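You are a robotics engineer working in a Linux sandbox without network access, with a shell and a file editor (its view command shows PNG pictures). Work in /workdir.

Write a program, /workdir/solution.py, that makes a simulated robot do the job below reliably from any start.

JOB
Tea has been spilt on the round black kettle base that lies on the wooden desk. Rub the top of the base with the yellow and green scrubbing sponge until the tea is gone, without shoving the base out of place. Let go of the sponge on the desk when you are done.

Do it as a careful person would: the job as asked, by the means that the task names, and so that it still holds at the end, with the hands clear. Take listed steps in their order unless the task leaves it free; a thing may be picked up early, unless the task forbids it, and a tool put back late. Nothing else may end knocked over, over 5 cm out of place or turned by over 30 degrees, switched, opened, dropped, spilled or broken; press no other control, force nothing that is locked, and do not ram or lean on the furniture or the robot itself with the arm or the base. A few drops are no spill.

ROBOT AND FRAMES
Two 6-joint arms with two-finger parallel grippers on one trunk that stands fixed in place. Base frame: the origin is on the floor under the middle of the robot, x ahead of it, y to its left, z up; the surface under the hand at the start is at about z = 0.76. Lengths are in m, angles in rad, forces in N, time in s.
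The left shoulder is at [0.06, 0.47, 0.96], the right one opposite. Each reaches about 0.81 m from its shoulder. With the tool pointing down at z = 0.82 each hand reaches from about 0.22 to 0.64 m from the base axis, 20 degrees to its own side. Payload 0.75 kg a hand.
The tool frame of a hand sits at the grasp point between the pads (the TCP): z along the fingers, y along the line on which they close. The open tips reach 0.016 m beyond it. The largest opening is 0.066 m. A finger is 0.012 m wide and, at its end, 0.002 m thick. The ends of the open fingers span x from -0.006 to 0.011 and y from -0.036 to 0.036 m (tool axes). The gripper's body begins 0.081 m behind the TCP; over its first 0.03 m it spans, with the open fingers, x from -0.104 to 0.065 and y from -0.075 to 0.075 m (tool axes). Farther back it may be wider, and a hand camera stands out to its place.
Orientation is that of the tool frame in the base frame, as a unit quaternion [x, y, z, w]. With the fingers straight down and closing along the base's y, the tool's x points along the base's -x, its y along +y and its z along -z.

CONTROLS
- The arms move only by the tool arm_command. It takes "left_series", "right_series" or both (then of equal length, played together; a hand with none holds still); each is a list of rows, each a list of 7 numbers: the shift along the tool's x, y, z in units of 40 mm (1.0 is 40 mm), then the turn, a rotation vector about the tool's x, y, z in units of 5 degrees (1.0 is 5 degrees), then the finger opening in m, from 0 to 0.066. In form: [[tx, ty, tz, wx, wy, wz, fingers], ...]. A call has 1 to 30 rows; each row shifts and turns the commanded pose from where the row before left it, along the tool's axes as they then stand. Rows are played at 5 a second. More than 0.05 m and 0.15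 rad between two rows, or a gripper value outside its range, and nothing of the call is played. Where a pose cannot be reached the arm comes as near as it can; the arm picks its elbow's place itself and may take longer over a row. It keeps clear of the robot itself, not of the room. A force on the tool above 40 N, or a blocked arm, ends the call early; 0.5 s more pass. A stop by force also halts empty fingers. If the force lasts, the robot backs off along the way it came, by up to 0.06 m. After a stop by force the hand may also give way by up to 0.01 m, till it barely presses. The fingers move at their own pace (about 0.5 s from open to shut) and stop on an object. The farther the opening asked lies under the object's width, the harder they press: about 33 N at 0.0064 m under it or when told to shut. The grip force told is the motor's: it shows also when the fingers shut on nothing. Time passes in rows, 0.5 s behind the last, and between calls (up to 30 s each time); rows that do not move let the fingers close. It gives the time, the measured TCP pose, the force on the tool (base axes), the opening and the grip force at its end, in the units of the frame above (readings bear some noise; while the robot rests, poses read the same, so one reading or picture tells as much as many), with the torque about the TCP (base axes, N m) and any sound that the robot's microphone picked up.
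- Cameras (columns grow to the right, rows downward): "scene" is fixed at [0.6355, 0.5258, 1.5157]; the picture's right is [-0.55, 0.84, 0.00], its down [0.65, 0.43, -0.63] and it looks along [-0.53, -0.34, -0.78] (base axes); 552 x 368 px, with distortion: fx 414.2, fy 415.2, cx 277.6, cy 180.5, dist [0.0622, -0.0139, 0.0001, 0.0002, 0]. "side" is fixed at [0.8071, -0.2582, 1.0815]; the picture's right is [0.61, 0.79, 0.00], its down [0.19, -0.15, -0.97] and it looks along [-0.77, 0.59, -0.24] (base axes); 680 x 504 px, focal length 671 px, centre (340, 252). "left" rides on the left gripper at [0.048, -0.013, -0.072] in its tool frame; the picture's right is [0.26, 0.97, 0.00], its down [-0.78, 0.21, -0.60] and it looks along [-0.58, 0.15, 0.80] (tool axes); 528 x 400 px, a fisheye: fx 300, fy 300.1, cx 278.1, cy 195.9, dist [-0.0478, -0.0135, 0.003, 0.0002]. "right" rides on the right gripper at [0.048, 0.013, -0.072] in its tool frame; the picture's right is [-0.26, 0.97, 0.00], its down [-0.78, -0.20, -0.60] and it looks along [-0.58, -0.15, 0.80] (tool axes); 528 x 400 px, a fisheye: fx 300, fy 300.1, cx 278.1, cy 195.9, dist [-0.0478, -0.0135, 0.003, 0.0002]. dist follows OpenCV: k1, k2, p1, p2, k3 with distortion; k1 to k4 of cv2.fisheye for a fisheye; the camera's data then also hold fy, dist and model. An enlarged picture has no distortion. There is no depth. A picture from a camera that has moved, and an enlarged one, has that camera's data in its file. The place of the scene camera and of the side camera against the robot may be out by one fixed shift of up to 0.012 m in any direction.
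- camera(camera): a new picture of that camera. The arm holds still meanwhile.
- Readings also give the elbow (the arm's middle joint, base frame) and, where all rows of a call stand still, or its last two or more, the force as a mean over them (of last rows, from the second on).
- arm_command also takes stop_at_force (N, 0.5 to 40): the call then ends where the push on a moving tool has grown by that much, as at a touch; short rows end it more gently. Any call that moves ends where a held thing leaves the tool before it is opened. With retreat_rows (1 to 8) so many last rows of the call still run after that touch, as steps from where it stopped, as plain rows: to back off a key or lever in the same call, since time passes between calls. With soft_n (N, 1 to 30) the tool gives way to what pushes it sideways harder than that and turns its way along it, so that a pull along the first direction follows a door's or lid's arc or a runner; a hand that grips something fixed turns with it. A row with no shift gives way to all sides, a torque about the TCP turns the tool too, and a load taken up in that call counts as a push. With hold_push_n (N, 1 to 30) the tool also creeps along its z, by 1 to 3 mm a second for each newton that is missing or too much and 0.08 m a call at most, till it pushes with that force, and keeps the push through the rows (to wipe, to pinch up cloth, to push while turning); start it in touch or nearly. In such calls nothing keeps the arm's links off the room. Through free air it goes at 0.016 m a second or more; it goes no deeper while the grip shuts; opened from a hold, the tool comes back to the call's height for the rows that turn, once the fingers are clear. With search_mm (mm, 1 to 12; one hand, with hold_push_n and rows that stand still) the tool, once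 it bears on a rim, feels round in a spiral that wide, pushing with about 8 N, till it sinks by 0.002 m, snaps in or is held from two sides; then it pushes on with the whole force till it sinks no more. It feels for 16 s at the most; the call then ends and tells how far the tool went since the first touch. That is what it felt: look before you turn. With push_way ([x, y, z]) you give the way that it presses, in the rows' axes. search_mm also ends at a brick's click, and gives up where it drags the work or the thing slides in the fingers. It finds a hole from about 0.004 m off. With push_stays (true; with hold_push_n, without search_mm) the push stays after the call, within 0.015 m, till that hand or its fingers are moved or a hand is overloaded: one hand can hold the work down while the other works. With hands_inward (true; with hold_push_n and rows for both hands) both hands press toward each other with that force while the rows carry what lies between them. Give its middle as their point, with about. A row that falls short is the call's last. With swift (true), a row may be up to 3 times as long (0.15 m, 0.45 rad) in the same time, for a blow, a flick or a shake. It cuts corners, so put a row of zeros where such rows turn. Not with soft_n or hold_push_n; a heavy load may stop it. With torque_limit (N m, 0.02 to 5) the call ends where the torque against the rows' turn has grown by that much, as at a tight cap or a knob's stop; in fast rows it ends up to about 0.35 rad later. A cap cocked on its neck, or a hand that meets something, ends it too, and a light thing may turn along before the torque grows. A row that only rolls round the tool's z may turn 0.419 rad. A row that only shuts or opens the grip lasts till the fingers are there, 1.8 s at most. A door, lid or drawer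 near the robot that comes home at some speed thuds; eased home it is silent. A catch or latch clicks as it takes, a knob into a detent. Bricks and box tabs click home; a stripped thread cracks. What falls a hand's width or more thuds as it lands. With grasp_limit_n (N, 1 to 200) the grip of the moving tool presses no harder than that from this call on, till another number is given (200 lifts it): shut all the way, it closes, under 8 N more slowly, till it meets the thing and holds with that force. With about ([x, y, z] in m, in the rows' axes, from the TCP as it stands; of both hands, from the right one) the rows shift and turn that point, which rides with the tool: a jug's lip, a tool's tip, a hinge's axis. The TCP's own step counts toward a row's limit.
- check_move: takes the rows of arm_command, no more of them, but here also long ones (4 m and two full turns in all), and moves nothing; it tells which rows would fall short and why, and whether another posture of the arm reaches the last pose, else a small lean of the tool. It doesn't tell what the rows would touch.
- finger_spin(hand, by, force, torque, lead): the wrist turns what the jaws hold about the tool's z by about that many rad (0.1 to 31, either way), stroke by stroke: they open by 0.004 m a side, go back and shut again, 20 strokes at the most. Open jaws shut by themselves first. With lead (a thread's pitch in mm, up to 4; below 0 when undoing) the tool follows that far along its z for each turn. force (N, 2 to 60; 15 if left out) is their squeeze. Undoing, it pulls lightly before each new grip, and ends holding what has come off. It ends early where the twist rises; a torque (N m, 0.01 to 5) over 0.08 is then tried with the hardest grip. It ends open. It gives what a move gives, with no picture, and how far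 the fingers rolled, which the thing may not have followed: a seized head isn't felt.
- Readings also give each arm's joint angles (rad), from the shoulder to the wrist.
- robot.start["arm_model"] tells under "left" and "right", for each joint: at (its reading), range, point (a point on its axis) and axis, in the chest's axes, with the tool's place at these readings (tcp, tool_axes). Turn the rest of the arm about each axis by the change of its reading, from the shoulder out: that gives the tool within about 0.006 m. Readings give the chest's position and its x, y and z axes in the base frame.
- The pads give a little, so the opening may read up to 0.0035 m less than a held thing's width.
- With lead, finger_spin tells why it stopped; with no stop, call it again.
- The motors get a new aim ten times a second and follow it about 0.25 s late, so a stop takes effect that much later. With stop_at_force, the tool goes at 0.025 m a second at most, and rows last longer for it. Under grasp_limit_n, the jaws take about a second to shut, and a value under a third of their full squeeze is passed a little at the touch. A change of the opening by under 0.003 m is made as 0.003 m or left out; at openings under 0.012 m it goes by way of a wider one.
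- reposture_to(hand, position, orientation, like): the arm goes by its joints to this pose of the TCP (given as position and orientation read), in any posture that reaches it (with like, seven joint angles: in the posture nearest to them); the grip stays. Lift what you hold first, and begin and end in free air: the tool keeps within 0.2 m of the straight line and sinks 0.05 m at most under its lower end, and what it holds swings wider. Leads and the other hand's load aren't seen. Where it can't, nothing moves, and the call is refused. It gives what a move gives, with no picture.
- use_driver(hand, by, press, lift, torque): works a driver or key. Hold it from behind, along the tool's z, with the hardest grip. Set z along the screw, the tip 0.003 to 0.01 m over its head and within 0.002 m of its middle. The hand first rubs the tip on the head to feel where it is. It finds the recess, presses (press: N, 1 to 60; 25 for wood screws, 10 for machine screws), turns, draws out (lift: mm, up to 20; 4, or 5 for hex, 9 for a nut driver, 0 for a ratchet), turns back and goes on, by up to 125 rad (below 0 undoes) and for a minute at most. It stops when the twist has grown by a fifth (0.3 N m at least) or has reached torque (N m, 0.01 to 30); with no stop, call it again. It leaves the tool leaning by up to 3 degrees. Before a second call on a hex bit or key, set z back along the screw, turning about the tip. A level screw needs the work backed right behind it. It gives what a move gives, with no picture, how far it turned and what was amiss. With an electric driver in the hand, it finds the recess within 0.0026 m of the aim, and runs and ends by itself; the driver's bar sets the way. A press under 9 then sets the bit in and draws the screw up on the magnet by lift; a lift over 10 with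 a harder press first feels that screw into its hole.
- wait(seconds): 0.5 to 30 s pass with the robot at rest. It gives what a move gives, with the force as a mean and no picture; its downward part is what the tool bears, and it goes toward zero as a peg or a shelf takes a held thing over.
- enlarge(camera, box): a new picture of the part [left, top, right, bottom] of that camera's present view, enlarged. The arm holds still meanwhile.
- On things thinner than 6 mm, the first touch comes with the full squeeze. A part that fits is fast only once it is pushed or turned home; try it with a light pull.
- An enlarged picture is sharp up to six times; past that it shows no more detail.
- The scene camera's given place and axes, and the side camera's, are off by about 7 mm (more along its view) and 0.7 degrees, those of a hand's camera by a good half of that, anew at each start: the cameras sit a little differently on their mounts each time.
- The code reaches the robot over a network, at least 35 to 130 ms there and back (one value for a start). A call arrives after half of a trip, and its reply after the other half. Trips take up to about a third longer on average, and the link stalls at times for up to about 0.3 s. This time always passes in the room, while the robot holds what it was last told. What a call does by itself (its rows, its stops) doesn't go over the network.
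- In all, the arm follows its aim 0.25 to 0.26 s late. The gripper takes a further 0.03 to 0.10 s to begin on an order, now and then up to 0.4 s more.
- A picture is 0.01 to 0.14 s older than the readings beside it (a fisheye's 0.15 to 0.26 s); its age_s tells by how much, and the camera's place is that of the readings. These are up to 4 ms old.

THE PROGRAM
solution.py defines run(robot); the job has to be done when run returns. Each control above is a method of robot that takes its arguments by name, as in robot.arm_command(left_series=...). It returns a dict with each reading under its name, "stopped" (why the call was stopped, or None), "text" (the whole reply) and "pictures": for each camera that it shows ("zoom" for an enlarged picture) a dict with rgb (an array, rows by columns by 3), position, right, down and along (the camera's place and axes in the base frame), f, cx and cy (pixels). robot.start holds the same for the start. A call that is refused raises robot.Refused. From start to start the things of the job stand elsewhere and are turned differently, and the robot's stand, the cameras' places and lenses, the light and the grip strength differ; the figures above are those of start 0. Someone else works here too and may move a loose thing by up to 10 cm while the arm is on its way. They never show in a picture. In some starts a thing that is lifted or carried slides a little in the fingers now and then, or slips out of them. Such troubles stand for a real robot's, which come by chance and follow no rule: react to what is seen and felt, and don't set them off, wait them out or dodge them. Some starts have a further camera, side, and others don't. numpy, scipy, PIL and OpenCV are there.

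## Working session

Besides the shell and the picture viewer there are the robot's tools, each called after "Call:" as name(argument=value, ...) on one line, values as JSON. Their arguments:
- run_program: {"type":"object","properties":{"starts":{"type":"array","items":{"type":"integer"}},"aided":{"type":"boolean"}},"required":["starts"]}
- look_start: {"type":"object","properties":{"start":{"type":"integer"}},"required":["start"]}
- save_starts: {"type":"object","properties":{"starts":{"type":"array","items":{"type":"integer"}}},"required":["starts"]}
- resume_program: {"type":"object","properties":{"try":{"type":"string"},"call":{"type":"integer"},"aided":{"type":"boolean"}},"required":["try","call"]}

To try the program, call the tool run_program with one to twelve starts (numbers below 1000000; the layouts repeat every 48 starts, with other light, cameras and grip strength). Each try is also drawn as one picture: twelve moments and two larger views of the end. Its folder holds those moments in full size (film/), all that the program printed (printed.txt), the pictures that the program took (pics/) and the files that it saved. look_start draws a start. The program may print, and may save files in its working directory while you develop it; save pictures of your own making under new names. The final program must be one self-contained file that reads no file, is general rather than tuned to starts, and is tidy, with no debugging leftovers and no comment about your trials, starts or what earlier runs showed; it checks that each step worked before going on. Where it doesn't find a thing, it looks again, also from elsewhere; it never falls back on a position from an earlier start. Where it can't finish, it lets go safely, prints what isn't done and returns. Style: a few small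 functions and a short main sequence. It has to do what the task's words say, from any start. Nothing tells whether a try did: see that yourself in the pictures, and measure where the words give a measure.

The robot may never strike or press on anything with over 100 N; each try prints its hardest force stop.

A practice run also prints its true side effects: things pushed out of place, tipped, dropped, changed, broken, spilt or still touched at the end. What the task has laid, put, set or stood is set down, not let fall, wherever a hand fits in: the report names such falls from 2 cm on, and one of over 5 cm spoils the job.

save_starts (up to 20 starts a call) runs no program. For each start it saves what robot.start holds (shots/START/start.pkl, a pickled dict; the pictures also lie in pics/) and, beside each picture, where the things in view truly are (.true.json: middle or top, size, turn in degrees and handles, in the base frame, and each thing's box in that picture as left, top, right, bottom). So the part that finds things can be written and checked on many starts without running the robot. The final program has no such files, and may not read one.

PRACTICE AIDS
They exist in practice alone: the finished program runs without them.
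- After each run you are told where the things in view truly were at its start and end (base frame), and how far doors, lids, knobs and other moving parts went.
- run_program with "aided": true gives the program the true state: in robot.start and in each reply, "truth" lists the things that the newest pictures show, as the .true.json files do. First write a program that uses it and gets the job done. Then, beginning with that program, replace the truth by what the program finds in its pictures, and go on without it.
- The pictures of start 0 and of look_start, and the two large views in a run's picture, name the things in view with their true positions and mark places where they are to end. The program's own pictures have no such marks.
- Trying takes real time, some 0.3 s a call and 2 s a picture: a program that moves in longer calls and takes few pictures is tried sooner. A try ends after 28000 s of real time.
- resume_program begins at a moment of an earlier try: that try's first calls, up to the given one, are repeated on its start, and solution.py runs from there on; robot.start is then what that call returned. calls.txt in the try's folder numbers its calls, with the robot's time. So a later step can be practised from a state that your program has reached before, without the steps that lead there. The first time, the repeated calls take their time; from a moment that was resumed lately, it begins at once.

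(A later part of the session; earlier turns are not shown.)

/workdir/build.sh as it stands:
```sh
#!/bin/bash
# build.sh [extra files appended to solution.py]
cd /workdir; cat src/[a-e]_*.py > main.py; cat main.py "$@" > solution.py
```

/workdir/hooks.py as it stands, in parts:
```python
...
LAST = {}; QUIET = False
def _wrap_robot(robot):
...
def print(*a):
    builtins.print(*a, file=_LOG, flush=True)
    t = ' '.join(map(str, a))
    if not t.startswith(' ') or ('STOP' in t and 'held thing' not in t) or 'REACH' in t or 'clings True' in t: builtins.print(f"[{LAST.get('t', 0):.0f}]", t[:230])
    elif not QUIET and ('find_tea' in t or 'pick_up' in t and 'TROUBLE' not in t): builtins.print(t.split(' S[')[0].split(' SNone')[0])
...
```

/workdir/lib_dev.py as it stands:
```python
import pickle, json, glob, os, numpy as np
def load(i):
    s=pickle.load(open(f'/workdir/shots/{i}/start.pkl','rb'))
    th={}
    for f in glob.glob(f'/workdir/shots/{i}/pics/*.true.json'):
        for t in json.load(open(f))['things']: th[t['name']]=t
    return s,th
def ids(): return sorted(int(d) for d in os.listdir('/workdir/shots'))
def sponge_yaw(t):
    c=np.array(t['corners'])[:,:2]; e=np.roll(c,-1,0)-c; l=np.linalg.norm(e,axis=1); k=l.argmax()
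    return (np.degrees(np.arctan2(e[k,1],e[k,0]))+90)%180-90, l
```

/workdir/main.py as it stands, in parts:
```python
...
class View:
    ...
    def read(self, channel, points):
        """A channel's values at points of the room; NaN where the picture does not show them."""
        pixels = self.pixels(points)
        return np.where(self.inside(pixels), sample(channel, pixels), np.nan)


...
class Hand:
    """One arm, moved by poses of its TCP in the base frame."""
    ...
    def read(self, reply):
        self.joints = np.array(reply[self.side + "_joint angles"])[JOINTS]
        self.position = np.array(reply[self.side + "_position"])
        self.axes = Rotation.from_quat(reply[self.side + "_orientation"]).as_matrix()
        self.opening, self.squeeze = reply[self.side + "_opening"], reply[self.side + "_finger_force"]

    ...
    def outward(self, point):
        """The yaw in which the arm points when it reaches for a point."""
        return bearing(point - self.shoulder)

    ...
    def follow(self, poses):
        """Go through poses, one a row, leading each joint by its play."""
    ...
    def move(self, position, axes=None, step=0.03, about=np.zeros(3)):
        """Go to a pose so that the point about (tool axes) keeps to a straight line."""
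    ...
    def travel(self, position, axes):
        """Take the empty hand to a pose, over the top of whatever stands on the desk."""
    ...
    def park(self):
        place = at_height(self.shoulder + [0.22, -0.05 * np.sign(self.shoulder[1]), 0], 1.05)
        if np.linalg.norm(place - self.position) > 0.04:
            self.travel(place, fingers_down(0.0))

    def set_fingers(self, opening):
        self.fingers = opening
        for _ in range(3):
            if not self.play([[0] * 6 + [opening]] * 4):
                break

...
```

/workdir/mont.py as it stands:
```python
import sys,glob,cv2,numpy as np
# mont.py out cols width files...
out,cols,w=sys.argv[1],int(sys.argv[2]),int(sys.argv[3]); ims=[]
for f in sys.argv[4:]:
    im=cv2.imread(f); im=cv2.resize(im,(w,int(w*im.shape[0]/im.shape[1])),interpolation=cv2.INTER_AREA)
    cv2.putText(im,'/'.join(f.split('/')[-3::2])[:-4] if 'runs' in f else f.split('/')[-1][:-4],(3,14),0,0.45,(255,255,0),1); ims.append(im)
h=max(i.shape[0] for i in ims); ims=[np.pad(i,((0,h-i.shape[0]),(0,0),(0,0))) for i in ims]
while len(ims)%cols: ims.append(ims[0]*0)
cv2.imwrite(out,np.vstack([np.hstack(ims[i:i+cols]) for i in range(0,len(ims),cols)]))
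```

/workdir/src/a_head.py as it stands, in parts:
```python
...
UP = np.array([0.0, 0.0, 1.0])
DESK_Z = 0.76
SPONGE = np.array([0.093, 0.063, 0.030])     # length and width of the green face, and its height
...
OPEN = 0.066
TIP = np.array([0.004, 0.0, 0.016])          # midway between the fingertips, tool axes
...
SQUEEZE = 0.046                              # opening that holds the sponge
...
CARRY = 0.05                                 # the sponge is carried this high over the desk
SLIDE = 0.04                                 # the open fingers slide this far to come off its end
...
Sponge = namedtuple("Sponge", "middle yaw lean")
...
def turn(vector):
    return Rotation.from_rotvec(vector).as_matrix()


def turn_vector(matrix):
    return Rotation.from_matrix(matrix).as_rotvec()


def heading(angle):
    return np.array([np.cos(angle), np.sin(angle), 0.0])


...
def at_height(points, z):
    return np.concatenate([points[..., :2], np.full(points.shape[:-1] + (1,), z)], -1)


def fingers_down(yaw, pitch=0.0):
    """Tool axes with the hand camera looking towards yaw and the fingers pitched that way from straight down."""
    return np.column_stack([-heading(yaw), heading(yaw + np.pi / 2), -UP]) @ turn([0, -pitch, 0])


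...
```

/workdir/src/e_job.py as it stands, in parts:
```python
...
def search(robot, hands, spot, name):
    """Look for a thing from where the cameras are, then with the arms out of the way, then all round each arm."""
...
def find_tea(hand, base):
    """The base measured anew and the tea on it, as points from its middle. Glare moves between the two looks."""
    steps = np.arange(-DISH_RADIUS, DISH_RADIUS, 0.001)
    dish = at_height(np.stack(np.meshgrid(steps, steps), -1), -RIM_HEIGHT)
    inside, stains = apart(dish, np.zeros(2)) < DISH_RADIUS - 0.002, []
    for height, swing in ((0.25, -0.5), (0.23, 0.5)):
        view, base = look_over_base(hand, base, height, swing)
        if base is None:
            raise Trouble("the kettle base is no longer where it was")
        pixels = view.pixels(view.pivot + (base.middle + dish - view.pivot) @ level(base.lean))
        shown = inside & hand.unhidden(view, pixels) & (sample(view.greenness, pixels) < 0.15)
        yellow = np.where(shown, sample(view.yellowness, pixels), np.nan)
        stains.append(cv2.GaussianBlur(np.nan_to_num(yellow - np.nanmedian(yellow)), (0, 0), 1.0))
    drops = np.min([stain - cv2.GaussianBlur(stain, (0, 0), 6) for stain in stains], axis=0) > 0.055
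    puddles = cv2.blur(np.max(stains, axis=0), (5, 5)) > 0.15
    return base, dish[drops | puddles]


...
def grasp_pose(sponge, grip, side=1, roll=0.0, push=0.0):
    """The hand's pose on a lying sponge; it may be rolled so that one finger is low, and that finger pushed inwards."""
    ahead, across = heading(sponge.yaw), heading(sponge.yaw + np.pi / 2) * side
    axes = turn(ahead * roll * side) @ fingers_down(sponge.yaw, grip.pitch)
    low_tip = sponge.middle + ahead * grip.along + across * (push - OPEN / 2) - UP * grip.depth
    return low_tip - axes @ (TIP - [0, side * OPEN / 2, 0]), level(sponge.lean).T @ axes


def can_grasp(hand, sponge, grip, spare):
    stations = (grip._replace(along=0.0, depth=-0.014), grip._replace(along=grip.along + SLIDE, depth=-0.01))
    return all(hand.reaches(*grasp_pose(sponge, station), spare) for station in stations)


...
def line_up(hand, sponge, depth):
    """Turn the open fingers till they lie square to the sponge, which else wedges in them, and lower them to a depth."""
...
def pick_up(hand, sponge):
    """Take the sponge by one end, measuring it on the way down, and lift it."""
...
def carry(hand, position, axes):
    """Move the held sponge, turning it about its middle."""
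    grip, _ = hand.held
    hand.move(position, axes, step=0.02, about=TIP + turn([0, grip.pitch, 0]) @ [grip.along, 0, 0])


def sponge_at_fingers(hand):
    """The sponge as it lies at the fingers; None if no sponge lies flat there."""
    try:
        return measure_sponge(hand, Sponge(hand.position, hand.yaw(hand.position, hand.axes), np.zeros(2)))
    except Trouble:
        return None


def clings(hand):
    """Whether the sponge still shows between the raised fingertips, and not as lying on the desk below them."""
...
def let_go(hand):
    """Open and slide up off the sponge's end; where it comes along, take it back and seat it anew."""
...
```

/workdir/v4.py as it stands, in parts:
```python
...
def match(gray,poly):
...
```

```bash
cd /workdir && sed -i 's/axis=0) > 0.055/axis=0) > 0.06/' src/e_job.py && cat > x3.py <<'E'

QUIET = True
STRESS = True
VARIANTS = [0, 1, 2, 3]
def slide(hand, variant):
    position, axes = hand.position, hand.axes
    yaw = hand.yaw(position, axes)
    if variant == 0:
        return hand.move(position + heading(yaw) * SLIDE + UP * 0.035, axes, step=0.006)
    fwd, up, twist, side, n = {1: (0.04, 0.035, 0.07, 0, 16), 2: (0.01, 0.04, 0.07, 0, 16), 3: (0.04, 0.035, 0, 0.003, 16),
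                               4: (0.04, 0.035, 0.12, 0, 24), 5: (0.0, 0.04, 0.12, 0, 24)}[variant]
    poses = []
    for k in range(1, n + 1):
        w = np.sin(k * np.pi / (2 if n == 16 else 3)); a = turn(UP * twist * w) @ axes
        poses.append((position + (axes - a) @ TIP + (heading(yaw) * fwd + UP * up) * k / n + heading(yaw + np.pi / 2) * side * w, a))
    hand.follow(poses)

def run(robot):
    robot = _wrap_robot(robot)
    hands = [Hand(robot, "left"), Hand(robot, "right")]
    seed = int(robot.start['right_position'][0] * 1e4); rng = np.random.default_rng(seed)
    sponge = search(robot, hands, spot_sponge, "sponge"); home = sponge.middle
    hand = hands[1]; hands[0].park(); res = []; sq = []
    home = home + 0.03 * (hand.shoulder - home) / 0.5 * [0, 1, 0]
    for k in range(20):
        try:
            variant = VARIANTS[(k + seed) % len(VARIANTS)]
            pick_up(hand, sponge); sq.append(hand.squeeze)
            grip, lean = hand.held
            for _ in range(50):
                place = Sponge(at_height(home, DESK_Z + SPONGE[2]), hand.outward(home) + rng.uniform(-1.5, 1.9), lean)
                if can_grasp(hand, place, grip, 0.01): break
            position, axes = grasp_pose(place, grip)
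            carry(hand, position + UP * CARRY, axes); sq.append(hand.squeeze)
            hand.move(position + UP * 0.002, axes, step=0.008)
            out = ''
            for attempt in range(4):
                hand.set_fingers(OPEN); hand.held = None
                s = sponge_at_fingers(hand)
                if s is not None: s = line_up(hand, s, 0.0)
                if STRESS and not attempt:
                    a = turn(UP * rng.uniform(0.05, 0.11) * rng.choice([-1, 1])) @ hand.axes
                    hand.move(hand.position + (hand.axes - a) @ TIP, a, step=0.003)
                s0 = np.array(LAST['sponge']['centre']); position, axes = hand.position, hand.axes
                slide(hand, variant); c = clings(hand); t = LAST['sponge']
                out += f"{'X' if t['top_z'] > 0.795 else 'o'}{'!' if c != (t['top_z'] > 0.795) else ''}{np.linalg.norm(np.array(t['centre']) - s0) * 1000:.0f}"
                if t['top_z'] <= 0.795: break
                hand.move(position, axes, step=0.006); hand.set_fingers(SQUEEZE)
            res.append((variant, out)); print(' RES', variant, out)
            sponge = Sponge(np.r_[t['centre'][:2], 0.79], place.yaw, lean)
        except Trouble as e:
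            print('T', k, e); let_go(hand); hand.park(); sponge = search(robot, hands, spot_sponge, "sponge")
    for v in VARIANTS: print(f"v{v}", *[o for w, o in res if w == v])
    print('sq', min(sq), np.median(sq))
E
./build.sh hooks.py x3.py; sed -i "s/ or 'clings True' in t: builtins/ or ('clings True' in t and not QUIET): builtins/" hooks.py; ./build.sh hooks.py x3.py
```

```text
(no output)
```

Call:
run_program(starts=[20,21,23,24,25,28], aided=true)

```text
start 20: the program ran to its end; ended at 657 s after 543 calls; force stops 0; side effects: none; picture: runs/029_start20/film.png
truly, at the start (base frame, m): sponge middle [0.348, -0.136, 0.776]; kettle base middle [0.39, 0.17, 0.771], turned -90.0 degrees; soldering station power switch middle [0.56, -0.104, 0.819], turned to -12.0 degrees (shut -12.0, open 12.0); solder reel middle [0.512, -0.16, 0.796], turned -90.0 degrees; soldering station heat dial middle [0.556, -0.066, 0.788], turned to 0.0 degrees (shut 0.0, open 180.0); iron cord middle [0.554, 0.178, 0.795]; driver board middle [0.505, -0.26, 0.764], turned -82.0 degrees; soldering station middle [0.623, -0.06, 0.805], turned -90.0 degrees; parts bag middle [0.585, 0.34, 0.77], turned -75.0 degrees; gooseneck holder middle [0.443, 0.439, 0.801], turned -90.0 degrees; soldering iron middle [0.541, 0.513, 0.869], turned -6.0 degrees; plywood tag middle [0.595, -0.27, 0.762], turned -96.0 degrees; cordless drill trigger middle [0.69, 0.407, 0.935], slid to -0.0 (shut 0.0, open 0.008); cordless drill middle [0.69, 0.384, 0.885], turned 180.0 degrees; usb stick middle [0.484, 0.499, 0.764], turned 110.0 degrees; small measuring cup middle [0.575, 0.465, 0.785], turned -90.0 degrees
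truly, at the end (base frame, m): sponge middle [0.344, -0.154, 0.776]; solder reel middle [0.512, -0.16, 0.796], turned -90.0 degrees; driver board middle [0.505, -0.26, 0.764], turned -82.0 degrees; soldering station power switch middle [0.56, -0.104, 0.819], turned to -12.0 degrees (shut -12.0, open 12.0); soldering station heat dial middle [0.556, -0.066, 0.788], turned to 0.0 degrees (shut 0.0, open 180.0); plywood tag middle [0.595, -0.27, 0.762], turned -96.0 degrees; soldering station middle [0.623, -0.06, 0.805], turned -90.0 degrees; lithium cell middle [0.561, -0.391, 0.769], turned -85.0 degrees; flux brush middle [0.465, -0.46, 0.769], turned -90.0 degrees; gooseneck holder middle [0.443, 0.439, 0.801], turned -90.0 degrees; soldering iron middle [0.541, 0.513, 0.869], turned -6.0 degrees; drill charging dock middle [0.735, -0.255, 0.772], turned -90.0 degrees; needle-nose pliers middle [0.406, 0.548, 0.765], turned -140.0 degrees; kettle base middle [0.39, 0.17, 0.771], turned -90.0 degrees; screwdriver middle [0.616, 0.556, 1.055], turned -90.0 degrees; usb stick middle [0.484, 0.499, 0.764], turned 110.0 degrees
truly, parts that move: soldering station power switch turns from -12 (shut) to 12 (open) degrees: -12 at the start, -12 to -12 on the way, -12 at the end; soldering station heat dial turns from 0 (shut) to 180 (open) degrees: 0 at the start, 0 to 0 on the way, 0 at the end; cordless drill trigger slides from 0 (shut) to 8 (open) mm: -0 at the start, -0 to -0 on the way, -0 at the end; test cradle clamp turns from 0 (shut) to 105 (open) degrees: 105 at the start, 105 to 105 on the way, 105 at the end
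[656] v0 o6 o1 o14 o2 o9
[656] v1 o2 o1 o5 o0 o1
[656] v2 o1 o4 o2 o1 X14o3
[656] v3 o3 o5 o6 o7 o6
[656] sq 3.8 4.5

start 21: the program ran to its end; ended at 837 s after 602 calls; force stops 0; side effects: none; picture: runs/029_start21/film.png
truly, at the start (base frame, m): sponge middle [0.346, 0.009, 0.776]; kettle base middle [0.39, 0.17, 0.771], turned -90.0 degrees; iron cord middle [0.554, 0.178, 0.795]; soldering iron middle [0.541, 0.513, 0.869], turned -6.0 degrees; gooseneck holder middle [0.443, 0.439, 0.801], turned -90.0 degrees; parts bag middle [0.585, 0.34, 0.77], turned -75.0 degrees; cordless drill trigger middle [0.69, 0.407, 0.935], slid to -0.0 (shut 0.0, open 0.008); usb stick middle [0.484, 0.499, 0.764], turned 110.0 degrees; small measuring cup middle [0.575, 0.465, 0.785], turned -90.0 degrees; soldering station power switch middle [0.56, -0.104, 0.819], turned to -12.0 degrees (shut -12.0, open 12.0); cordless drill middle [0.69, 0.384, 0.885], turned 180.0 degrees; solder reel middle [0.512, -0.16, 0.796], turned -90.0 degrees; soldering station heat dial middle [0.556, -0.066, 0.788], turned to 0.0 degrees (shut 0.0, open 180.0); screwdriver middle [0.616, 0.556, 1.055], turned -90.0 degrees; drill chuck middle [0.69, 0.478, 0.982], turned to -0.0 degrees (shut 0.0, open 360.0); needle-nose pliers middle [0.406, 0.548, 0.765], turned -140.0 degrees
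truly, at the end (base frame, m): sponge middle [0.337, -0.026, 0.776]; kettle base middle [0.39, 0.17, 0.771], turned -90.0 degrees; soldering station heat dial middle [0.556, -0.066, 0.788], turned to 0.0 degrees (shut 0.0, open 180.0); solder reel middle [0.512, -0.16, 0.796], turned -90.0 degrees; gooseneck holder middle [0.443, 0.439, 0.801], turned -90.0 degrees; soldering iron middle [0.541, 0.513, 0.869], turned -6.0 degrees; iron cord middle [0.554, 0.178, 0.795]; needle-nose pliers middle [0.406, 0.548, 0.765], turned -140.0 degrees; usb stick middle [0.484, 0.499, 0.764], turned 110.0 degrees; screwdriver middle [0.616, 0.556, 1.055], turned -90.0 degrees; driver board middle [0.505, -0.26, 0.764], turned -82.0 degrees; soldering station middle [0.623, -0.06, 0.805], turned -90.0 degrees; needle-nose pliers middle [0.607, 0.635, 1.026], turned -88.0 degrees; small measuring cup middle [0.575, 0.465, 0.785], turned -90.0 degrees; iron stand middle [0.553, 0.568, 0.826], turned -90.0 degrees; parts bag middle [0.585, 0.34, 0.77], turned -75.0 degrees
truly, parts that move: cordless drill trigger slides from 0 (shut) to 8 (open) mm: -0 at the start, -0 to -0 on the way, -0 at the end; soldering station power switch turns from -12 (shut) to 12 (open) degrees: -12 at the start, -12 to -12 on the way, -12 at the end; soldering station heat dial turns from 0 (shut) to 180 (open) degrees: 0 at the start, 0 to 0 on the way, 0 at the end; drill chuck turns from 0 (shut) to 360 (open) degrees: -0 at the start, -0 to -0 on the way, -0 at the end
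[837] v0 o0 o30 o48 o0 o1
[837] v1 o8 o1 o1 o0 o2
[837] v2 o1 X16o1 o1 o5 o1
[837] v3 o2 X41X27X23o!21 o2 o4 o2
[837] sq 3.6 4.4

start 23: the program crashed; ended at 112 s after 95 calls; force stops 0; side effects: sponge tipped; picture: runs/029_start23/film.png
truly, at the start (base frame, m): sponge middle [0.285, -0.189, 0.776]; kettle base middle [0.39, 0.07, 0.771], turned -90.0 degrees; iron cord middle [0.554, 0.078, 0.795]; solder reel middle [0.512, -0.26, 0.796], turned -90.0 degrees; soldering station power switch middle [0.56, -0.204, 0.819], turned to -12.0 degrees (shut -12.0, open 12.0); driver board middle [0.505, -0.36, 0.764], turned -82.0 degrees; soldering station heat dial middle [0.556, -0.166, 0.788], turned to 0.0 degrees (shut 0.0, open 180.0); lithium cell middle [0.498, -0.481, 0.769], turned -85.0 degrees; gooseneck holder middle [0.443, 0.339, 0.801], turned -90.0 degrees; parts bag middle [0.585, 0.24, 0.77], turned -75.0 degrees; plywood tag middle [0.595, -0.37, 0.762], turned -96.0 degrees; soldering iron middle [0.541, 0.413, 0.869], turned -6.0 degrees; soldering station middle [0.623, -0.16, 0.805], turned -90.0 degrees; lithium cell middle [0.561, -0.491, 0.769], turned -85.0 degrees; flux brush middle [0.465, -0.56, 0.769], turned -90.0 degrees; usb stick middle [0.484, 0.399, 0.764], turned 110.0 degrees
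truly, at the end (base frame, m): sponge middle [0.303, -0.2, 0.793]; solder reel middle [0.512, -0.26, 0.796], turned -90.0 degrees; kettle base middle [0.39, 0.07, 0.771], turned -90.0 degrees; soldering station heat dial middle [0.556, -0.166, 0.788], turned to 0.0 degrees (shut 0.0, open 180.0); soldering station power switch middle [0.56, -0.204, 0.819], turned to -12.0 degrees (shut -12.0, open 12.0); driver board middle [0.505, -0.36, 0.764], turned -82.0 degrees; needle-nose pliers middle [0.406, 0.448, 0.765], turned -140.0 degrees; soldering iron middle [0.541, 0.413, 0.869], turned -6.0 degrees; gooseneck holder middle [0.443, 0.339, 0.801], turned -90.0 degrees; screwdriver middle [0.616, 0.456, 1.055], turned -90.0 degrees; soldering station middle [0.623, -0.16, 0.805], turned -90.0 degrees; needle-nose pliers middle [0.607, 0.535, 1.026], turned -88.0 degrees; paint marker middle [0.616, 0.497, 1.021], turned -90.0 degrees; usb stick middle [0.484, 0.399, 0.764], turned 110.0 degrees; iron cord middle [0.554, 0.078, 0.795]; plywood tag middle [0.595, -0.37, 0.762], turned -96.0 degrees
truly, parts that move: soldering station power switch turns from -12 (shut) to 12 (open) degrees: -12 at the start, -12 to -12 on the way, -12 at the end; soldering station heat dial turns from 0 (shut) to 180 (open) degrees: 0 at the start, 0 to 0 on the way, 0 at the end
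[103] T 2 the fingers did not get round the sponge
Traceback (most recent call last):
  File "solution.py", line 929, in run
    pick_up(hand, sponge); sq.append(hand.squeeze)
    ~~~~~~~^^^^^^^^^^^^^^
  File "solution.py", line 880, in g
    try: r = f(*a, **k)
             ~^^^^^^^^^
  File "solution.py", line 644, in pick_up
    raise Trouble("the fingers did not get round the sponge")
<run_path>.Trouble: the fingers did not get round the sponge

During handling of the above exception, another exception occurred:

Traceback (most recent call last):
  File "solution.py", line 953, in run
    print('T', k, e); let_go(hand); hand.park(); sponge = search(robot, hands, spot_sponge, "sponge")
                      ~~~~~~^^^^^^
  File "solution.py", line 683, in let_go
    line_up(hand, sponge, 0.0)
    ~~~~~~~^^^^^^^^^^^^^^^^^^^
  File "solution.py", line 627, in line_up
    sponge = measure_sponge(hand, sponge)
  File "solution.py", line 556, in measure_sponge
    raise Trouble("the sponge does not lie as it did")
<run_path>.Trouble: the sponge does not lie as it did

start 24: the program ran to its end; ended at 737 s after 599 calls; force stops 0; side effects: none; picture: runs/029_start24/film.png
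truly, at the start (base frame, m): sponge middle [0.426, -0.098, 0.776]; sensor board middle [0.535, -0.71, 0.764], turned -85.0 degrees; tweezers middle [0.52, -0.835, 0.763], turned -2.0 degrees; blinker board middle [0.6, -0.73, 0.764], turned -102.0 degrees; spliced lead middle [0.56, -0.9, 0.764], turned -80.0 degrees; wire reel middle [0.67, -0.83, 0.774], turned -90.0 degrees; test cradle middle [0.605, -0.56, 0.776], turned -90.0 degrees; red banana plug middle [0.643, -0.58, 0.793], turned -90.0 degrees; kettle base middle [0.44, 0.17, 0.771], turned -90.0 degrees; red test lead middle [0.661, -0.621, 0.775]; reflow hot plate start button middle [0.712, -0.758, 0.783], slid to -0.0 (shut 0.0, open 0.003); wire reel middle [0.665, -0.9, 0.774], turned -50.0 degrees; test cradle clamp middle [0.6, -0.493, 0.847], turned to 105.0 degrees (shut 0.0, open 105.0); reflow hot plate power switch middle [0.71, -0.792, 0.782], turned to -12.0 degrees (shut -12.0, open 12.0); black banana plug middle [0.643, -0.54, 0.793], turned -90.0 degrees; flux brush middle [0.515, -0.46, 0.769], turned -90.0 degrees
truly, at the end (base frame, m): sponge middle [0.426, -0.13, 0.776]; solder reel middle [0.562, -0.16, 0.796], turned -90.0 degrees; soldering station heat dial middle [0.606, -0.066, 0.788], turned to 0.0 degrees (shut 0.0, open 180.0); soldering station power switch middle [0.61, -0.104, 0.819], turned to -12.0 degrees (shut -12.0, open 12.0); kettle base middle [0.44, 0.17, 0.771], turned -90.0 degrees; driver board middle [0.555, -0.26, 0.764], turned -82.0 degrees; soldering station middle [0.673, -0.06, 0.805], turned -90.0 degrees; iron cord middle [0.604, 0.178, 0.795]; plywood tag middle [0.645, -0.27, 0.762], turned -96.0 degrees; gooseneck holder middle [0.493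, 0.439, 0.801], turned -90.0 degrees; lithium cell middle [0.548, -0.381, 0.769], turned -85.0 degrees; soldering iron middle [0.591, 0.513, 0.869], turned -6.0 degrees; needle-nose pliers middle [0.456, 0.548, 0.765], turned -140.0 degrees; lithium cell middle [0.611, -0.391, 0.769], turned -85.0 degrees; usb stick middle [0.534, 0.499, 0.764], turned 110.0 degrees; screwdriver middle [0.666, 0.556, 1.055], turned -90.0 degrees
truly, parts that move: reflow hot plate start button slides from 0 (shut) to 3 (open) mm: -0 at the start, -0 to -0 on the way, -0 at the end; test cradle clamp turns from 0 (shut) to 105 (open) degrees: 105 at the start, 105 to 105 on the way, 105 at the end; reflow hot plate power switch turns from -12 (shut) to 12 (open) degrees: -12 at the start, -12 to -12 on the way, -12 at the end; soldering station power switch turns from -12 (shut) to 12 (open) degrees: -12 at the start, -12 to -12 on the way, -12 at the end; soldering station heat dial turns from 0 (shut) to 180 (open) degrees: 0 at the start, 0 to 0 on the way, 0 at the end; charger front sprung contact slides from 0 (shut) to 7 (open) mm: -0 at the start, -0 to -0 on the way, -0 at the end; cell charger test button slides from 0 (shut) to 3 (open) mm: -0 at the start, -0 to -0 on the way, -0 at the end; small monitor power switch turns from -12 (shut) to 12 (open) degrees: -12 at the start, -12 to -12 on the way, -12 at the end
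[64] T 1 the sponge slipped out of the fingers
[737] v0 o1 o0 o0 o1 o0
[737] v1 o1 o0 o0 o1
[737] v2 o0 X14o1 o1 X17o1 o4
[737] v3 o28 o1 o4 o4 o2
[737] sq 1.7 4.2

start 25: the program crashed; ended at 377 s after 306 calls; force stops 0; side effects: sponge tipped; picture: runs/029_start25/film.png
truly, at the start (base frame, m): sponge middle [0.372, -0.175, 0.776]; kettle base middle [0.39, 0.07, 0.771], turned -90.0 degrees; soldering station power switch middle [0.56, -0.204, 0.819], turned to -12.0 degrees (shut -12.0, open 12.0); solder reel middle [0.512, -0.26, 0.796], turned -90.0 degrees; soldering station heat dial middle [0.556, -0.166, 0.788], turned to 0.0 degrees (shut 0.0, open 180.0); iron cord middle [0.554, 0.077, 0.795]; driver board middle [0.505, -0.36, 0.764], turned -82.0 degrees; soldering station middle [0.623, -0.16, 0.805], turned -90.0 degrees; plywood tag middle [0.595, -0.37, 0.762], turned -96.0 degrees; parts bag middle [0.585, 0.24, 0.77], turned -75.0 degrees; gooseneck holder middle [0.443, 0.339, 0.801], turned -90.0 degrees; lithium cell middle [0.498, -0.481, 0.769], turned -85.0 degrees; soldering iron middle [0.541, 0.413, 0.869], turned -6.0 degrees; lithium cell middle [0.56, -0.491, 0.769], turned -85.0 degrees; cordless drill trigger middle [0.69, 0.307, 0.935], slid to -0.0 (shut 0.0, open 0.008); usb stick middle [0.484, 0.399, 0.764], turned 110.0 degrees
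truly, at the end (base frame, m): sponge middle [0.397, -0.188, 0.793]; soldering iron middle [0.541, 0.413, 0.869], turned -6.0 degrees; needle-nose pliers middle [0.406, 0.448, 0.765], turned -140.0 degrees; gooseneck holder middle [0.443, 0.339, 0.801], turned -90.0 degrees; screwdriver middle [0.617, 0.456, 1.055], turned -90.0 degrees; needle-nose pliers middle [0.608, 0.535, 1.026], turned -88.0 degrees; paint marker middle [0.616, 0.496, 1.021], turned -90.0 degrees; usb stick middle [0.484, 0.399, 0.764], turned 110.0 degrees; flux brush middle [0.465, -0.56, 0.769], turned -90.0 degrees; lithium cell middle [0.498, -0.481, 0.769], turned -85.0 degrees; driver board middle [0.505, -0.36, 0.764], turned -82.0 degrees; needle-nose pliers middle [0.618, 0.585, 1.025], turned -90.0 degrees; test cradle clamp middle [0.55, -0.593, 0.847], turned to 105.0 degrees (shut 0.0, open 105.0); screwdriver middle [0.664, 0.463, 1.036], turned -90.0 degrees; iron stand middle [0.553, 0.468, 0.826], turned -90.0 degrees; screwdriver middle [0.662, 0.493, 1.034], turned -90.0 degrees
truly, parts that move: soldering station power switch turns from -12 (shut) to 12 (open) degrees: -12 at the start, -12 to -12 on the way, -12 at the end; soldering station heat dial turns from 0 (shut) to 180 (open) degrees: 0 at the start, 0 to 0 on the way, 0 at the end; cordless drill trigger slides from 0 (shut) to 8 (open) mm: -0 at the start, -0 to -0 on the way, -0 at the end; test cradle clamp turns from 0 (shut) to 105 (open) degrees: 105 at the start, 105 to 105 on the way, 105 at the end; small top drawer slides from 0 (shut) to 85 (open) mm: 0 at the start, 0 to 0 on the way, 0 at the end; filament dryer hook latch turns from 0 (shut) to 70 (open) degrees: 0 at the start, 0 to 0 on the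 way, 0 at the end
[310] T 8 the fingers did not get round the sponge
Traceback (most recent call last):
  File "solution.py", line 929, in run
    pick_up(hand, sponge); sq.append(hand.squeeze)
    ~~~~~~~^^^^^^^^^^^^^^
  File "solution.py", line 880, in g
    try: r = f(*a, **k)
             ~^^^^^^^^^
  File "solution.py", line 644, in pick_up
    raise Trouble("the fingers did not get round the sponge")
<run_path>.Trouble: the fingers did not get round the sponge

During handling of the above exception, another exception occurred:

Traceback (most recent call last):
  File "solution.py", line 953, in run
    print('T', k, e); let_go(hand); hand.park(); sponge = search(robot, hands, spot_sponge, "sponge")
                                                          ~~~~~~^^^^^^^^^^^^^^^^^^^^^^^^^^^^^^^^^^^^^
  File "solution.py", line 484, in search
    raise Trouble(f"the {name} is nowhere to be seen")
<run_path>.Trouble: the sponge is nowhere to be seen

start 28: the program crashed; ended at 673 s after 726 calls; force stops 0; side effects: none; picture: runs/029_start28/film.png
truly, at the start (base frame, m): sponge middle [0.235, -0.065, 0.776]; kettle base middle [0.39, 0.12, 0.771], turned -90.0 degrees; iron cord middle [0.554, 0.128, 0.795]; gooseneck holder middle [0.443, 0.389, 0.801], turned -90.0 degrees; soldering iron middle [0.541, 0.463, 0.869], turned -6.0 degrees; parts bag middle [0.585, 0.29, 0.77], turned -75.0 degrees; soldering station power switch middle [0.56, -0.154, 0.819], turned to -12.0 degrees (shut -12.0, open 12.0); usb stick middle [0.484, 0.449, 0.764], turned 110.0 degrees; cordless drill trigger middle [0.69, 0.357, 0.935], slid to -0.0 (shut 0.0, open 0.008); soldering station heat dial middle [0.556, -0.116, 0.788], turned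 to 0.0 degrees (shut 0.0, open 180.0); solder reel middle [0.512, -0.21, 0.796], turned -90.0 degrees; small measuring cup middle [0.575, 0.415, 0.785], turned -90.0 degrees; cordless drill middle [0.69, 0.334, 0.885], turned 180.0 degrees; needle-nose pliers middle [0.406, 0.498, 0.765], turned -140.0 degrees; screwdriver middle [0.616, 0.506, 1.055], turned -90.0 degrees; drill chuck middle [0.69, 0.428, 0.982], turned to -0.0 degrees (shut 0.0, open 360.0)
truly, at the end (base frame, m): sponge middle [0.235, -0.065, 0.776]; gooseneck holder middle [0.443, 0.389, 0.801], turned -90.0 degrees; soldering iron middle [0.541, 0.463, 0.869], turned -6.0 degrees; needle-nose pliers middle [0.406, 0.498, 0.765], turned -140.0 degrees; flux brush middle [0.465, -0.51, 0.769], turned -90.0 degrees; screwdriver middle [0.616, 0.506, 1.055], turned -90.0 degrees; usb stick middle [0.484, 0.449, 0.764], turned 110.0 degrees; test cradle clamp middle [0.55, -0.543, 0.847], turned to 105.0 degrees (shut 0.0, open 105.0); lithium cell middle [0.498, -0.431, 0.769], turned -85.0 degrees; paint marker middle [0.616, 0.547, 1.021], turned -90.0 degrees; needle-nose pliers middle [0.607, 0.585, 1.026], turned -88.0 degrees; driver board middle [0.505, -0.31, 0.764], turned -82.0 degrees; screwdriver middle [0.664, 0.513, 1.036], turned -90.0 degrees; lithium cell middle [0.561, -0.441, 0.769], turned -85.0 degrees; iron stand middle [0.553, 0.518, 0.826], turned -90.0 degrees; needle-nose pliers middle [0.617, 0.635, 1.025], turned -90.0 degrees
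truly, parts that move: soldering station power switch turns from -12 (shut) to 12 (open) degrees: -12 at the start, -12 to -12 on the way, -12 at the end; cordless drill trigger slides from 0 (shut) to 8 (open) mm: -0 at the start, -0 to -0 on the way, -0 at the end; soldering station heat dial turns from 0 (shut) to 180 (open) degrees: 0 at the start, 0 to 0 on the way, 0 at the end; drill chuck turns from 0 (shut) to 360 (open) degrees: -0 at the start, -0 to -0 on the way, -0 at the end; test cradle clamp turns from 0 (shut) to 105 (open) degrees: 105 at the start, 105 to 105 on the way, 105 at the end
[484]    REACH right hand out of reach, approached as far as the arm can
[485] T 14 the fingers did not get round the sponge
[488]    REACH right hand out of reach, approached as far as the arm can
[492]    REACH right hand out of reach, approached as far as the arm can
[494]    REACH right hand out of reach, approached as far as the arm can
[518]    REACH right hand out of reach, approached as far as the arm can
[519] T 15 the fingers did not get round the sponge
[523]    REACH right hand out of reach, approached as far as the arm can
[525]    REACH right hand out of reach, approached as far as the arm can
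[527]    REACH right hand out of reach, approached as far as the arm can
[551]    REACH right hand out of reach, approached as far as the arm can
[552] T 16 the fingers did not get round the sponge
[556]    REACH right hand out of reach, approached as far as the arm can
[558]    REACH right hand out of reach, approached as far as the arm can
[561]    REACH right hand out of reach, approached as far as the arm can
[585]    REACH right hand out of reach, approached as far as the arm can
[586] T 17 the fingers did not get round the sponge
[590]    REACH right hand out of reach, approached as far as the arm can
[592]    REACH right hand out of reach, approached as far as the arm can
[595]    REACH right hand out of reach, approached as far as the arm can
[619]    REACH right hand out of reach, approached as far as the arm can
[620] T 18 the fingers did not get round the sponge
[624]    REACH right hand out of reach, approached as far as the arm can
[626]    REACH right hand out of reach, approached as far as the arm can
[628]    REACH right hand out of reach, approached as far as the arm can
[652]    REACH right hand out of reach, approached as far as the arm can
[654] T 19 the fingers did not get round the sponge
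[657]    REACH right hand out of reach, approached as far as the arm can
[659]    REACH right hand out of reach, approached as far as the arm can
[661]    REACH right hand out of reach, approached as far as the arm can
[673] v0
[673] v1
[673] v2
[673] v3
Traceback (most recent call last):
  File "solution.py", line 955, in run
    print('sq', min(sq), np.median(sq))
                ~~~^^^^
ValueError: min() iterable argument is empty
```

```bash
cd /workdir && echo 28; head -14 runs/029_start28/log.txt | cut -c1-160; echo 23; tail -16 runs/029_start23/log.txt | cut -c1-160; echo 25; grep -B9 -A14 "^T 8" runs/029_start25/log.txt | cut -c1-160; echo 24; grep -B8 -A6 "^T 1" runs/029_start24/log.txt | cut -c1-160; grep -h RES runs/029_start2[35]/log.txt | tr '\n' ' '
```

```text
28
 t10 fit_sponge [226, -60, 796] 101 [-3.9, -4.5] e0.49 n169 S[235, -65, 776, 792] B([390, 120], -90.0)
 t12 fit_sponge [227, -67, 795] 100 [-4.3, -4.1] e0.46 n197 S[235, -65, 776, 792] B([390, 120], -90.0)
 t14 fit_sponge [228, -67, 795] 100 [-4.4, -4.1] e0.43 n208 S[235, -65, 776, 792] B([390, 120], -90.0)
   REACH right hand out of reach, approached as far as the arm can
 t16 fit_sponge [228, -67, 795] 100 [-4.1, -4.2] e0.42 n188 S[235, -65, 776, 792] B([390, 120], -90.0)
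 t16 seat [5, 5, 25] 0.2
 t16 pick_up TROUBLE the fingers did not get round the sponge S[235, -65, 776, 792] B([390, 120], -90.0)
T 0 the fingers did not get round the sponge
 t19 fit_sponge [227, -67, 795] 100 [-4.4, -3.9] e0.44 n186 S[235, -65, 776, 792] B([390, 120], -90.0)
 t19 seat [5, 5, 25] 0.3
   REACH right hand out of reach, approached as far as the arm can
 t21 fit_sponge [227, -67, 795] 100 [-4.2, -4.0] e0.41 n184 S[235, -65, 776, 792] B([390, 120], -90.0)
 t21 seat [6, 4, 25] 0.2
   REACH right hand out of reach, approached as far as the arm can
23
 t80 fit_sponge [295, -195, 790] 127 [2.4, 2.4] e0.40 n137 S[291, -198, 776, 792] B([390, 70], -90.0)
 t80 seat [27, 2, -24] 1.3
 t85 clings False S[291, -197, 776, 792] B([390, 70], -90.0)
 RES 0 o0
 t90 fit_sponge [295, -198, 791] 126 [2.9, 2.8] e0.36 n163 S[291, -197, 776, 792] B([390, 70], -90.0)
 t92 fit_sponge [292, -195, 791] 127 [2.5, 2.7] e0.41 n215 S[291, -197, 776, 792] B([390, 70], -90.0)
 t94 fit_sponge [292, -195, 791] 127 [2.3, 2.5] e0.41 n228 S[291, -197, 776, 792] B([390, 70], -90.0)
 t96 fit_sponge [292, -194, 791] 127 [2.3, 2.7] e0.40 n197 S[291, -197, 776, 792] B([390, 70], -90.0)
 t103 fit_sponge [350, -195, 838] 67 [16.2, 7.7] e0.00 n65 S[308, -190, 793, 825] B([390, 70], -90.0)
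 t103 seat [-1, 74, -72] -55.7
 t103 pick_up TROUBLE the fingers did not get round the sponge S[308, -190, 793, 825] B([390, 70], -90.0)
T 2 the fingers did not get round the sponge
 t106 fit_sponge [351, -194, 838] 67 [16.2, 7.6] e0.00 n68 S[308, -190, 793, 825] B([390, 70], -90.0)
 t106 seat [-1, 74, -72] -55.8
 t109 fit_sponge [290, -185, 837] 94 [16.5, -5.7] e0.00 n40 S[300, -201, 793, 825] B([390, 70], -90.0)
 t109 seat [18, 3, -72] 16.0
25
 t292 fit_sponge [366, -205, 791] 90 [2.3, -0.6] e0.34 n144 S[362, -201, 776, 792] B([390, 70], -90.0)
 t292 seat [35, 1, -24] -1.0
 t297 clings False S[363, -193, 776, 792] B([390, 70], -90.0)
 RES 0 o7
 t302 fit_sponge [365, -197, 791] 90 [2.4, 0.3] e0.31 n169 S[363, -193, 776, 792] B([390, 70], -90.0)
 t304 fit_sponge [366, -198, 791] 90 [3.3, 0.4] e0.37 n200 S[363, -193, 776, 792] B([390, 70], -90.0)
 t310 fit_sponge [399, -220, 836] -10 [18.1, -7.2] e0.00 n58 S[386, -194, 793, 825] B([390, 70], -90.0)
 t310 seat [29, -47, -75] 85.0
 t310 pick_up TROUBLE the fingers did not get round the sponge S[386, -194, 793, 825] B([390, 70], -90.0)
T 8 the fingers did not get round the sponge
 t313 fit_sponge [399, -220, 836] -10 [18.0, -7.3] e0.00 n59 S[386, -194, 793, 825] B([390, 70], -90.0)
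 t313 seat [28, -47, -75] 84.8
 t318 fit_sponge [402, -194, 836] 8 [13.8, 13.8] e0.00 n120 S[385, -193, 793, 825] B([390, 70], -90.0)
 t318 seat [28, -29, -75] 35.5
 t321 fit_sponge [409, -172, 836] 15 [5.4, 18.9] e0.00 n202 S[395, -190, 794, 827] B([390, 70], -90.0)
 t321 seat [39, -8, -75] 14.5
 t323 fit_sponge [394, -174, 836] 14 [1.4, 19.6] e0.00 n229 S[400, -186, 794, 827] B([390, 70], -90.0)
 t327 clings False S[397, -188, 793, 825] B([390, 70], -90.0)
24
 t56 seat [28, 1, -19] 5.7
 t56 seat [28, 1, -19] 5.7
 t58 fit_sponge [430, -121, 790] 158 [-0.4, -0.9] e0.47 n135 S[430, -123, 776, 792] B([440, 170], -90.0)
 t58 seat [28, 1, -19] 5.5
 t60 fit_sponge [428, -122, 790] 159 [0.1, -0.3] e0.41 n135 S[428, -123, 776, 792] B([440, 170], -90.0)
 t60 seat [28, 1, -21] 2.0
 t60 seat [28, 1, -21] 2.0
 t64 pick_up TROUBLE the sponge slipped out of the fingers S[428, -124, 823, 840] B([440, 170], -90.0)
T 1 the sponge slipped out of the fingers
 t66 fit_sponge [437, -129, 791] 158 [-0.4, -0.2] e0.33 n153 S[437, -130, 776, 792] B([440, 170], -90.0)
 t66 seat [18, 4, 29] 1.5
 t70 fit_sponge [437, -129, 790] 158 [-0.2, -0.4] e0.32 n152 S[437, -130, 776, 792] B([440, 170], -90.0)
 t70 seat [22, 6, 18] 0.8
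 t73 fit_sponge [437, -130, 790] 158 [-1.9, -0.7] e0.35 n155 S[437, -130, 776, 792] B([440, 170], -90.0)
 t73 seat [22, 6, 1] 0.2
 RES 3 o5  RES 0 o0  RES 1 o0  RES 2 X17o5  RES 3 X31o0  RES 0 o2  RES 1 o6  RES 2 o1  RES 3 o3  RES 0 o7 
```

```bash
cd /workdir && tail -22 runs/029_start23/calls.txt | cut -c1-100; ls runs/029_start23/pics/*right.png | tail -6; ls runs/029_start23/film; python3 mont.py my/a.png 4 460 $(ls runs/029_start23/pics/*right.png | tail -5 | head -4) $(ls runs/029_start23/film/* | tail -4); cat hooks.py | grep -n "def resume" -A4; sed -n 1,3p runs/029_start23/calls.txt
```

```text
74 90.1 s camera
75 91.3 s arm_command
76 92.4 s wait
77 92.5 s camera
78 93.3 s arm_command
79 94.4 s wait
80 94.5 s camera
81 95.4 s arm_command
82 96.5 s wait
83 96.6 s camera
84 101.5 s arm_command
85 102.6 s wait
86 102.7 s camera
87 104.4 s arm_command
88 105.5 s wait
89 105.6 s camera
90 108.1 s arm_command
91 109.2 s wait
92 109.3 s camera
93 110.8 s arm_command
94 111.9 s wait
95 111.9 s camera
runs/029_start23/pics/095_right.png
runs/029_start23/pics/098_right.png
runs/029_start23/pics/102_right.png
runs/029_start23/pics/105_right.png
runs/029_start23/pics/109_right.png
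runs/029_start23/pics/112_right.png
00_0s.png
01_9s.png
02_15s.png
03_27s.png
04_39s.png
05_53s.png
06_59s.png
07_70s.png
08_82s.png
09_93s.png
10_102s.png
11_112s.png
35:def resume(robot, side='left', grip=OPEN):
36-    robot.start.setdefault('pictures', {})
37-    if side not in robot.start['pictures']: robot.start['pictures'].update(robot.camera(camera=side)['pictures'])
38-    a = Hand(robot, side); a.grip = grip; return a
39-import builtins, functools
1 0.1 s camera
2 0.2 s camera
3 1.3 s wait
```

View /workdir/my/a.png

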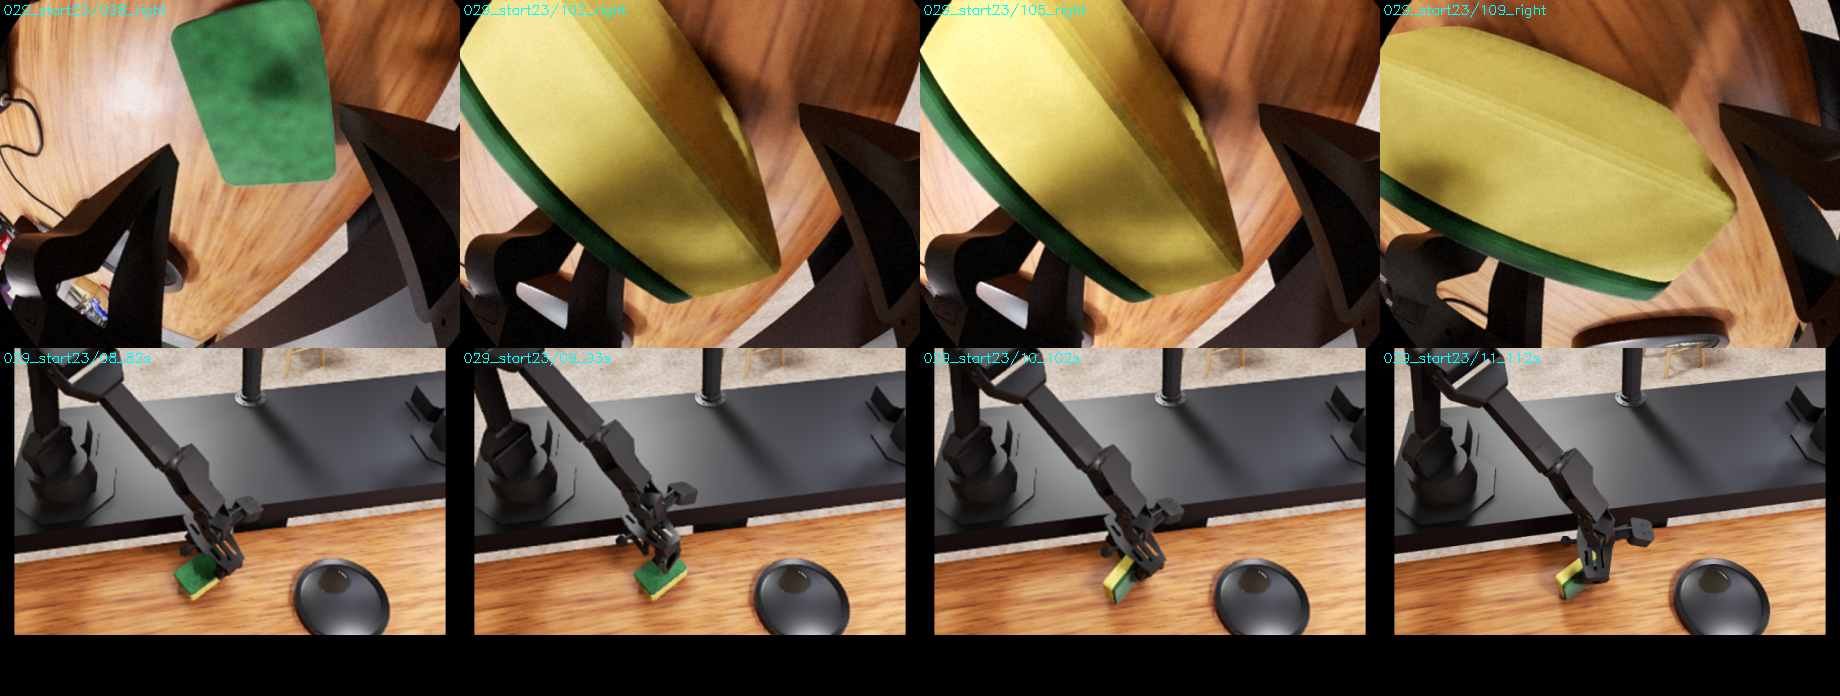

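```bash
cd /workdir && cat > t_entry.py <<'E'
import re,glob,sys,numpy as np
rows=[]
for f in sorted(sum([glob.glob(f'runs/{r}_start*/log.txt') for r in sys.argv[1:]],[])):
    if 'start28' in f: continue
    L=open(f).read().split('\n'); fits=[]; first=None
    for l in L:
        m=re.match(r' t(\d+) fit_sponge (\[.*?\]) (\S+) (\[.*?\]) e\S+ n\d+ S(\[.*?\])',l)
        if m: fits.append((int(m[1]),np.array(eval(m[2])),float(m[3]),np.array(eval(m[5]))))
        m=re.match(r' t(\d+) seat (\[.*?\]) (\S+)',l)
        if m and first is None and len(fits)>=3 and 4<fits[-1][0]-fits[-2][0]<9: first=(fits[-2],fits[-1],eval(m[2]),float(m[3]),len(fits))
        m=re.match(r' t(\d+) pick_up (\w+)',l)
        if m and first:
            a,b,seat,tw,n=first; y=np.radians(a[2]); d=(b[3]-a[3])[:2]; lat=d@[-np.sin(y),np.cos(y)]; side=np.sign(lat)
            rows.append((abs(lat),((b[2]-a[2]+90)%180-90)*side,tw*side,seat[0],seat[1]*side,seat[2],m[2]=='TROUBLE',m[2]=='left',n))
        if 'clings' in l or 'pick_up' in l or 'find_tea' in l: fits=[]; first=None
a=np.array(rows,float); np.set_printoptions(precision=1,suppress=True,linewidth=200); ok=a[a[:,6]==0]
print(len(a),'moved, turned, twist, along, across, height'); print(np.percentile(ok[:,:6],[0,5,25,50,75,95,100],axis=0)); print(a[a[:,6]==1])
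for lo,hi in ((0,3),(3,5),(5,7),(7,9),(9,12),(12,30)):
    s=ok[(ok[:,0]>=lo)&(ok[:,0]<hi)]; print(lo,hi,len(s),s[:,:3].mean(0) if len(s) else '',s[:,:3].std(0) if len(s) else '')
E
python3 t_entry.py 027 028 029
```

```text
111 moved, turned, twist, along, across, height
[[  4.1 -13.   -8.7  22.   -3.  -26. ]
 [  5.  -10.   -5.9  24.3  -1.  -22.7]
 [  6.   -7.5  -4.1  27.   -1.  -21. ]
 [  7.3   7.    3.2  29.    0.  -19. ]
 [  8.7   9.    5.1  31.    0.  -17. ]
 [ 10.8  11.    6.6  32.    1.  -14. ]
 [ 11.8  14.   10.   34.    2.  -11. ]]
[[  5.2   3.   -1.1  18.    4.   -7.    1.    0.    3. ]
 [ 17.8  60.   55.7  -1.  -74.  -72.    1.    0.    5. ]
 [  7.4 -10.   -5.7  28.   -1.  -19.    1.    0.    3. ]
 [ 23.  -80.  -85.   29.   47.  -75.    1.    0.    3. ]]
0 3 0  
3 5 5 [4.7 5.  2.4] [0.3 6.1 3.5]
5 7 38 [6.  3.2 1.4] [0.5 7.4 4.3]
7 9 41 [7.8 1.3 0.7] [0.6 9.2 5.4]
9 12 23 [10.1  4.1  2.2] [0.8 7.2 4.1]
12 30 0  
```

```bash
cd /workdir; cat > x4.py <<'E'

QUIET = True
def chk(robot, hand, position, axes):
    rows = []; aim = (hand.position, hand.axes)
    for to in [(at_height(position, 0.9), axes), (position, axes)]:
        shift, twist = (to[0] - aim[0]) @ aim[1], turn_vector(aim[1].T @ to[1])
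        rows.append([*(shift / 0.04).tolist(), *(np.degrees(twist) / 5).tolist(), OPEN]); aim = to
    return robot.check_move(**{hand.side + '_series': rows})
def run(robot):
    hands = [Hand(robot, "left"), Hand(robot, "right")]
    hand = hands[1]; hands[0].park()
    hand.travel(np.array([0.3, -0.06, 0.93]), fingers_down(1.5))
    r = chk(robot, hand, np.array([0.222, -0.04, 0.786]), fingers_down(np.radians(100))); print(r['text'][:600]); print(list(r))
    r = chk(robot, hand, np.array([0.3, -0.04, 0.786]), fingers_down(np.radians(100))); print(r['text'][:300]); good = r['text'][:60]
    for yaw in (0, 45, 90, 135, 180):
      out = []
      for y, z in ((-0.06, 0.786), (-0.06, 0.81), (-0.06, 0.85), (-0.2, 0.786), (0.05, 0.786)):
        lo, hi = 0.12, 0.33
        for _ in range(6):
            x = (lo + hi) / 2
            if 'short' in chk(robot, hand, np.array([x, y, z]), fingers_down(np.radians(yaw)))['text'].replace('no row falls short', ''): lo = x
            else: hi = x
        out.append(round(hi, 3))
      print('yaw', yaw, out)
E
./build.sh hooks.py x4.py; python3 - <<'E'
from lib_dev import *
for i in range(48):
    try: s,t=load(i)
    except: continue
    if 'sponge' in t and t['sponge']['centre'][0]<0.3: print(i,t['sponge']['centre'],round(sponge_yaw(t['sponge'])[0]),t.get('kettle base',{}).get('centre'))
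E
```

```text
0 [0.297, 0.082, 0.776] 44 [0.39, 0.52, 0.771]
2 [0.288, -0.133, 0.776] 77 [0.39, 0.17, 0.771]
3 [0.29, 0.03, 0.776] 0 [0.44, 0.12, 0.771]
5 [0.284, -0.046, 0.776] -84 [0.39, 0.12, 0.771]
7 [0.28, -0.049, 0.776] -11 [0.39, 0.17, 0.771]
8 [0.285, -0.2, 0.776] -1 [0.44, 0.17, 0.771]
23 [0.285, -0.189, 0.776] -76 [0.39, 0.07, 0.771]
28 [0.235, -0.065, 0.776] -74 [0.39, 0.12, 0.771]
29 [0.295, -0.126, 0.776] -40 [0.44, 0.17, 0.771]
```

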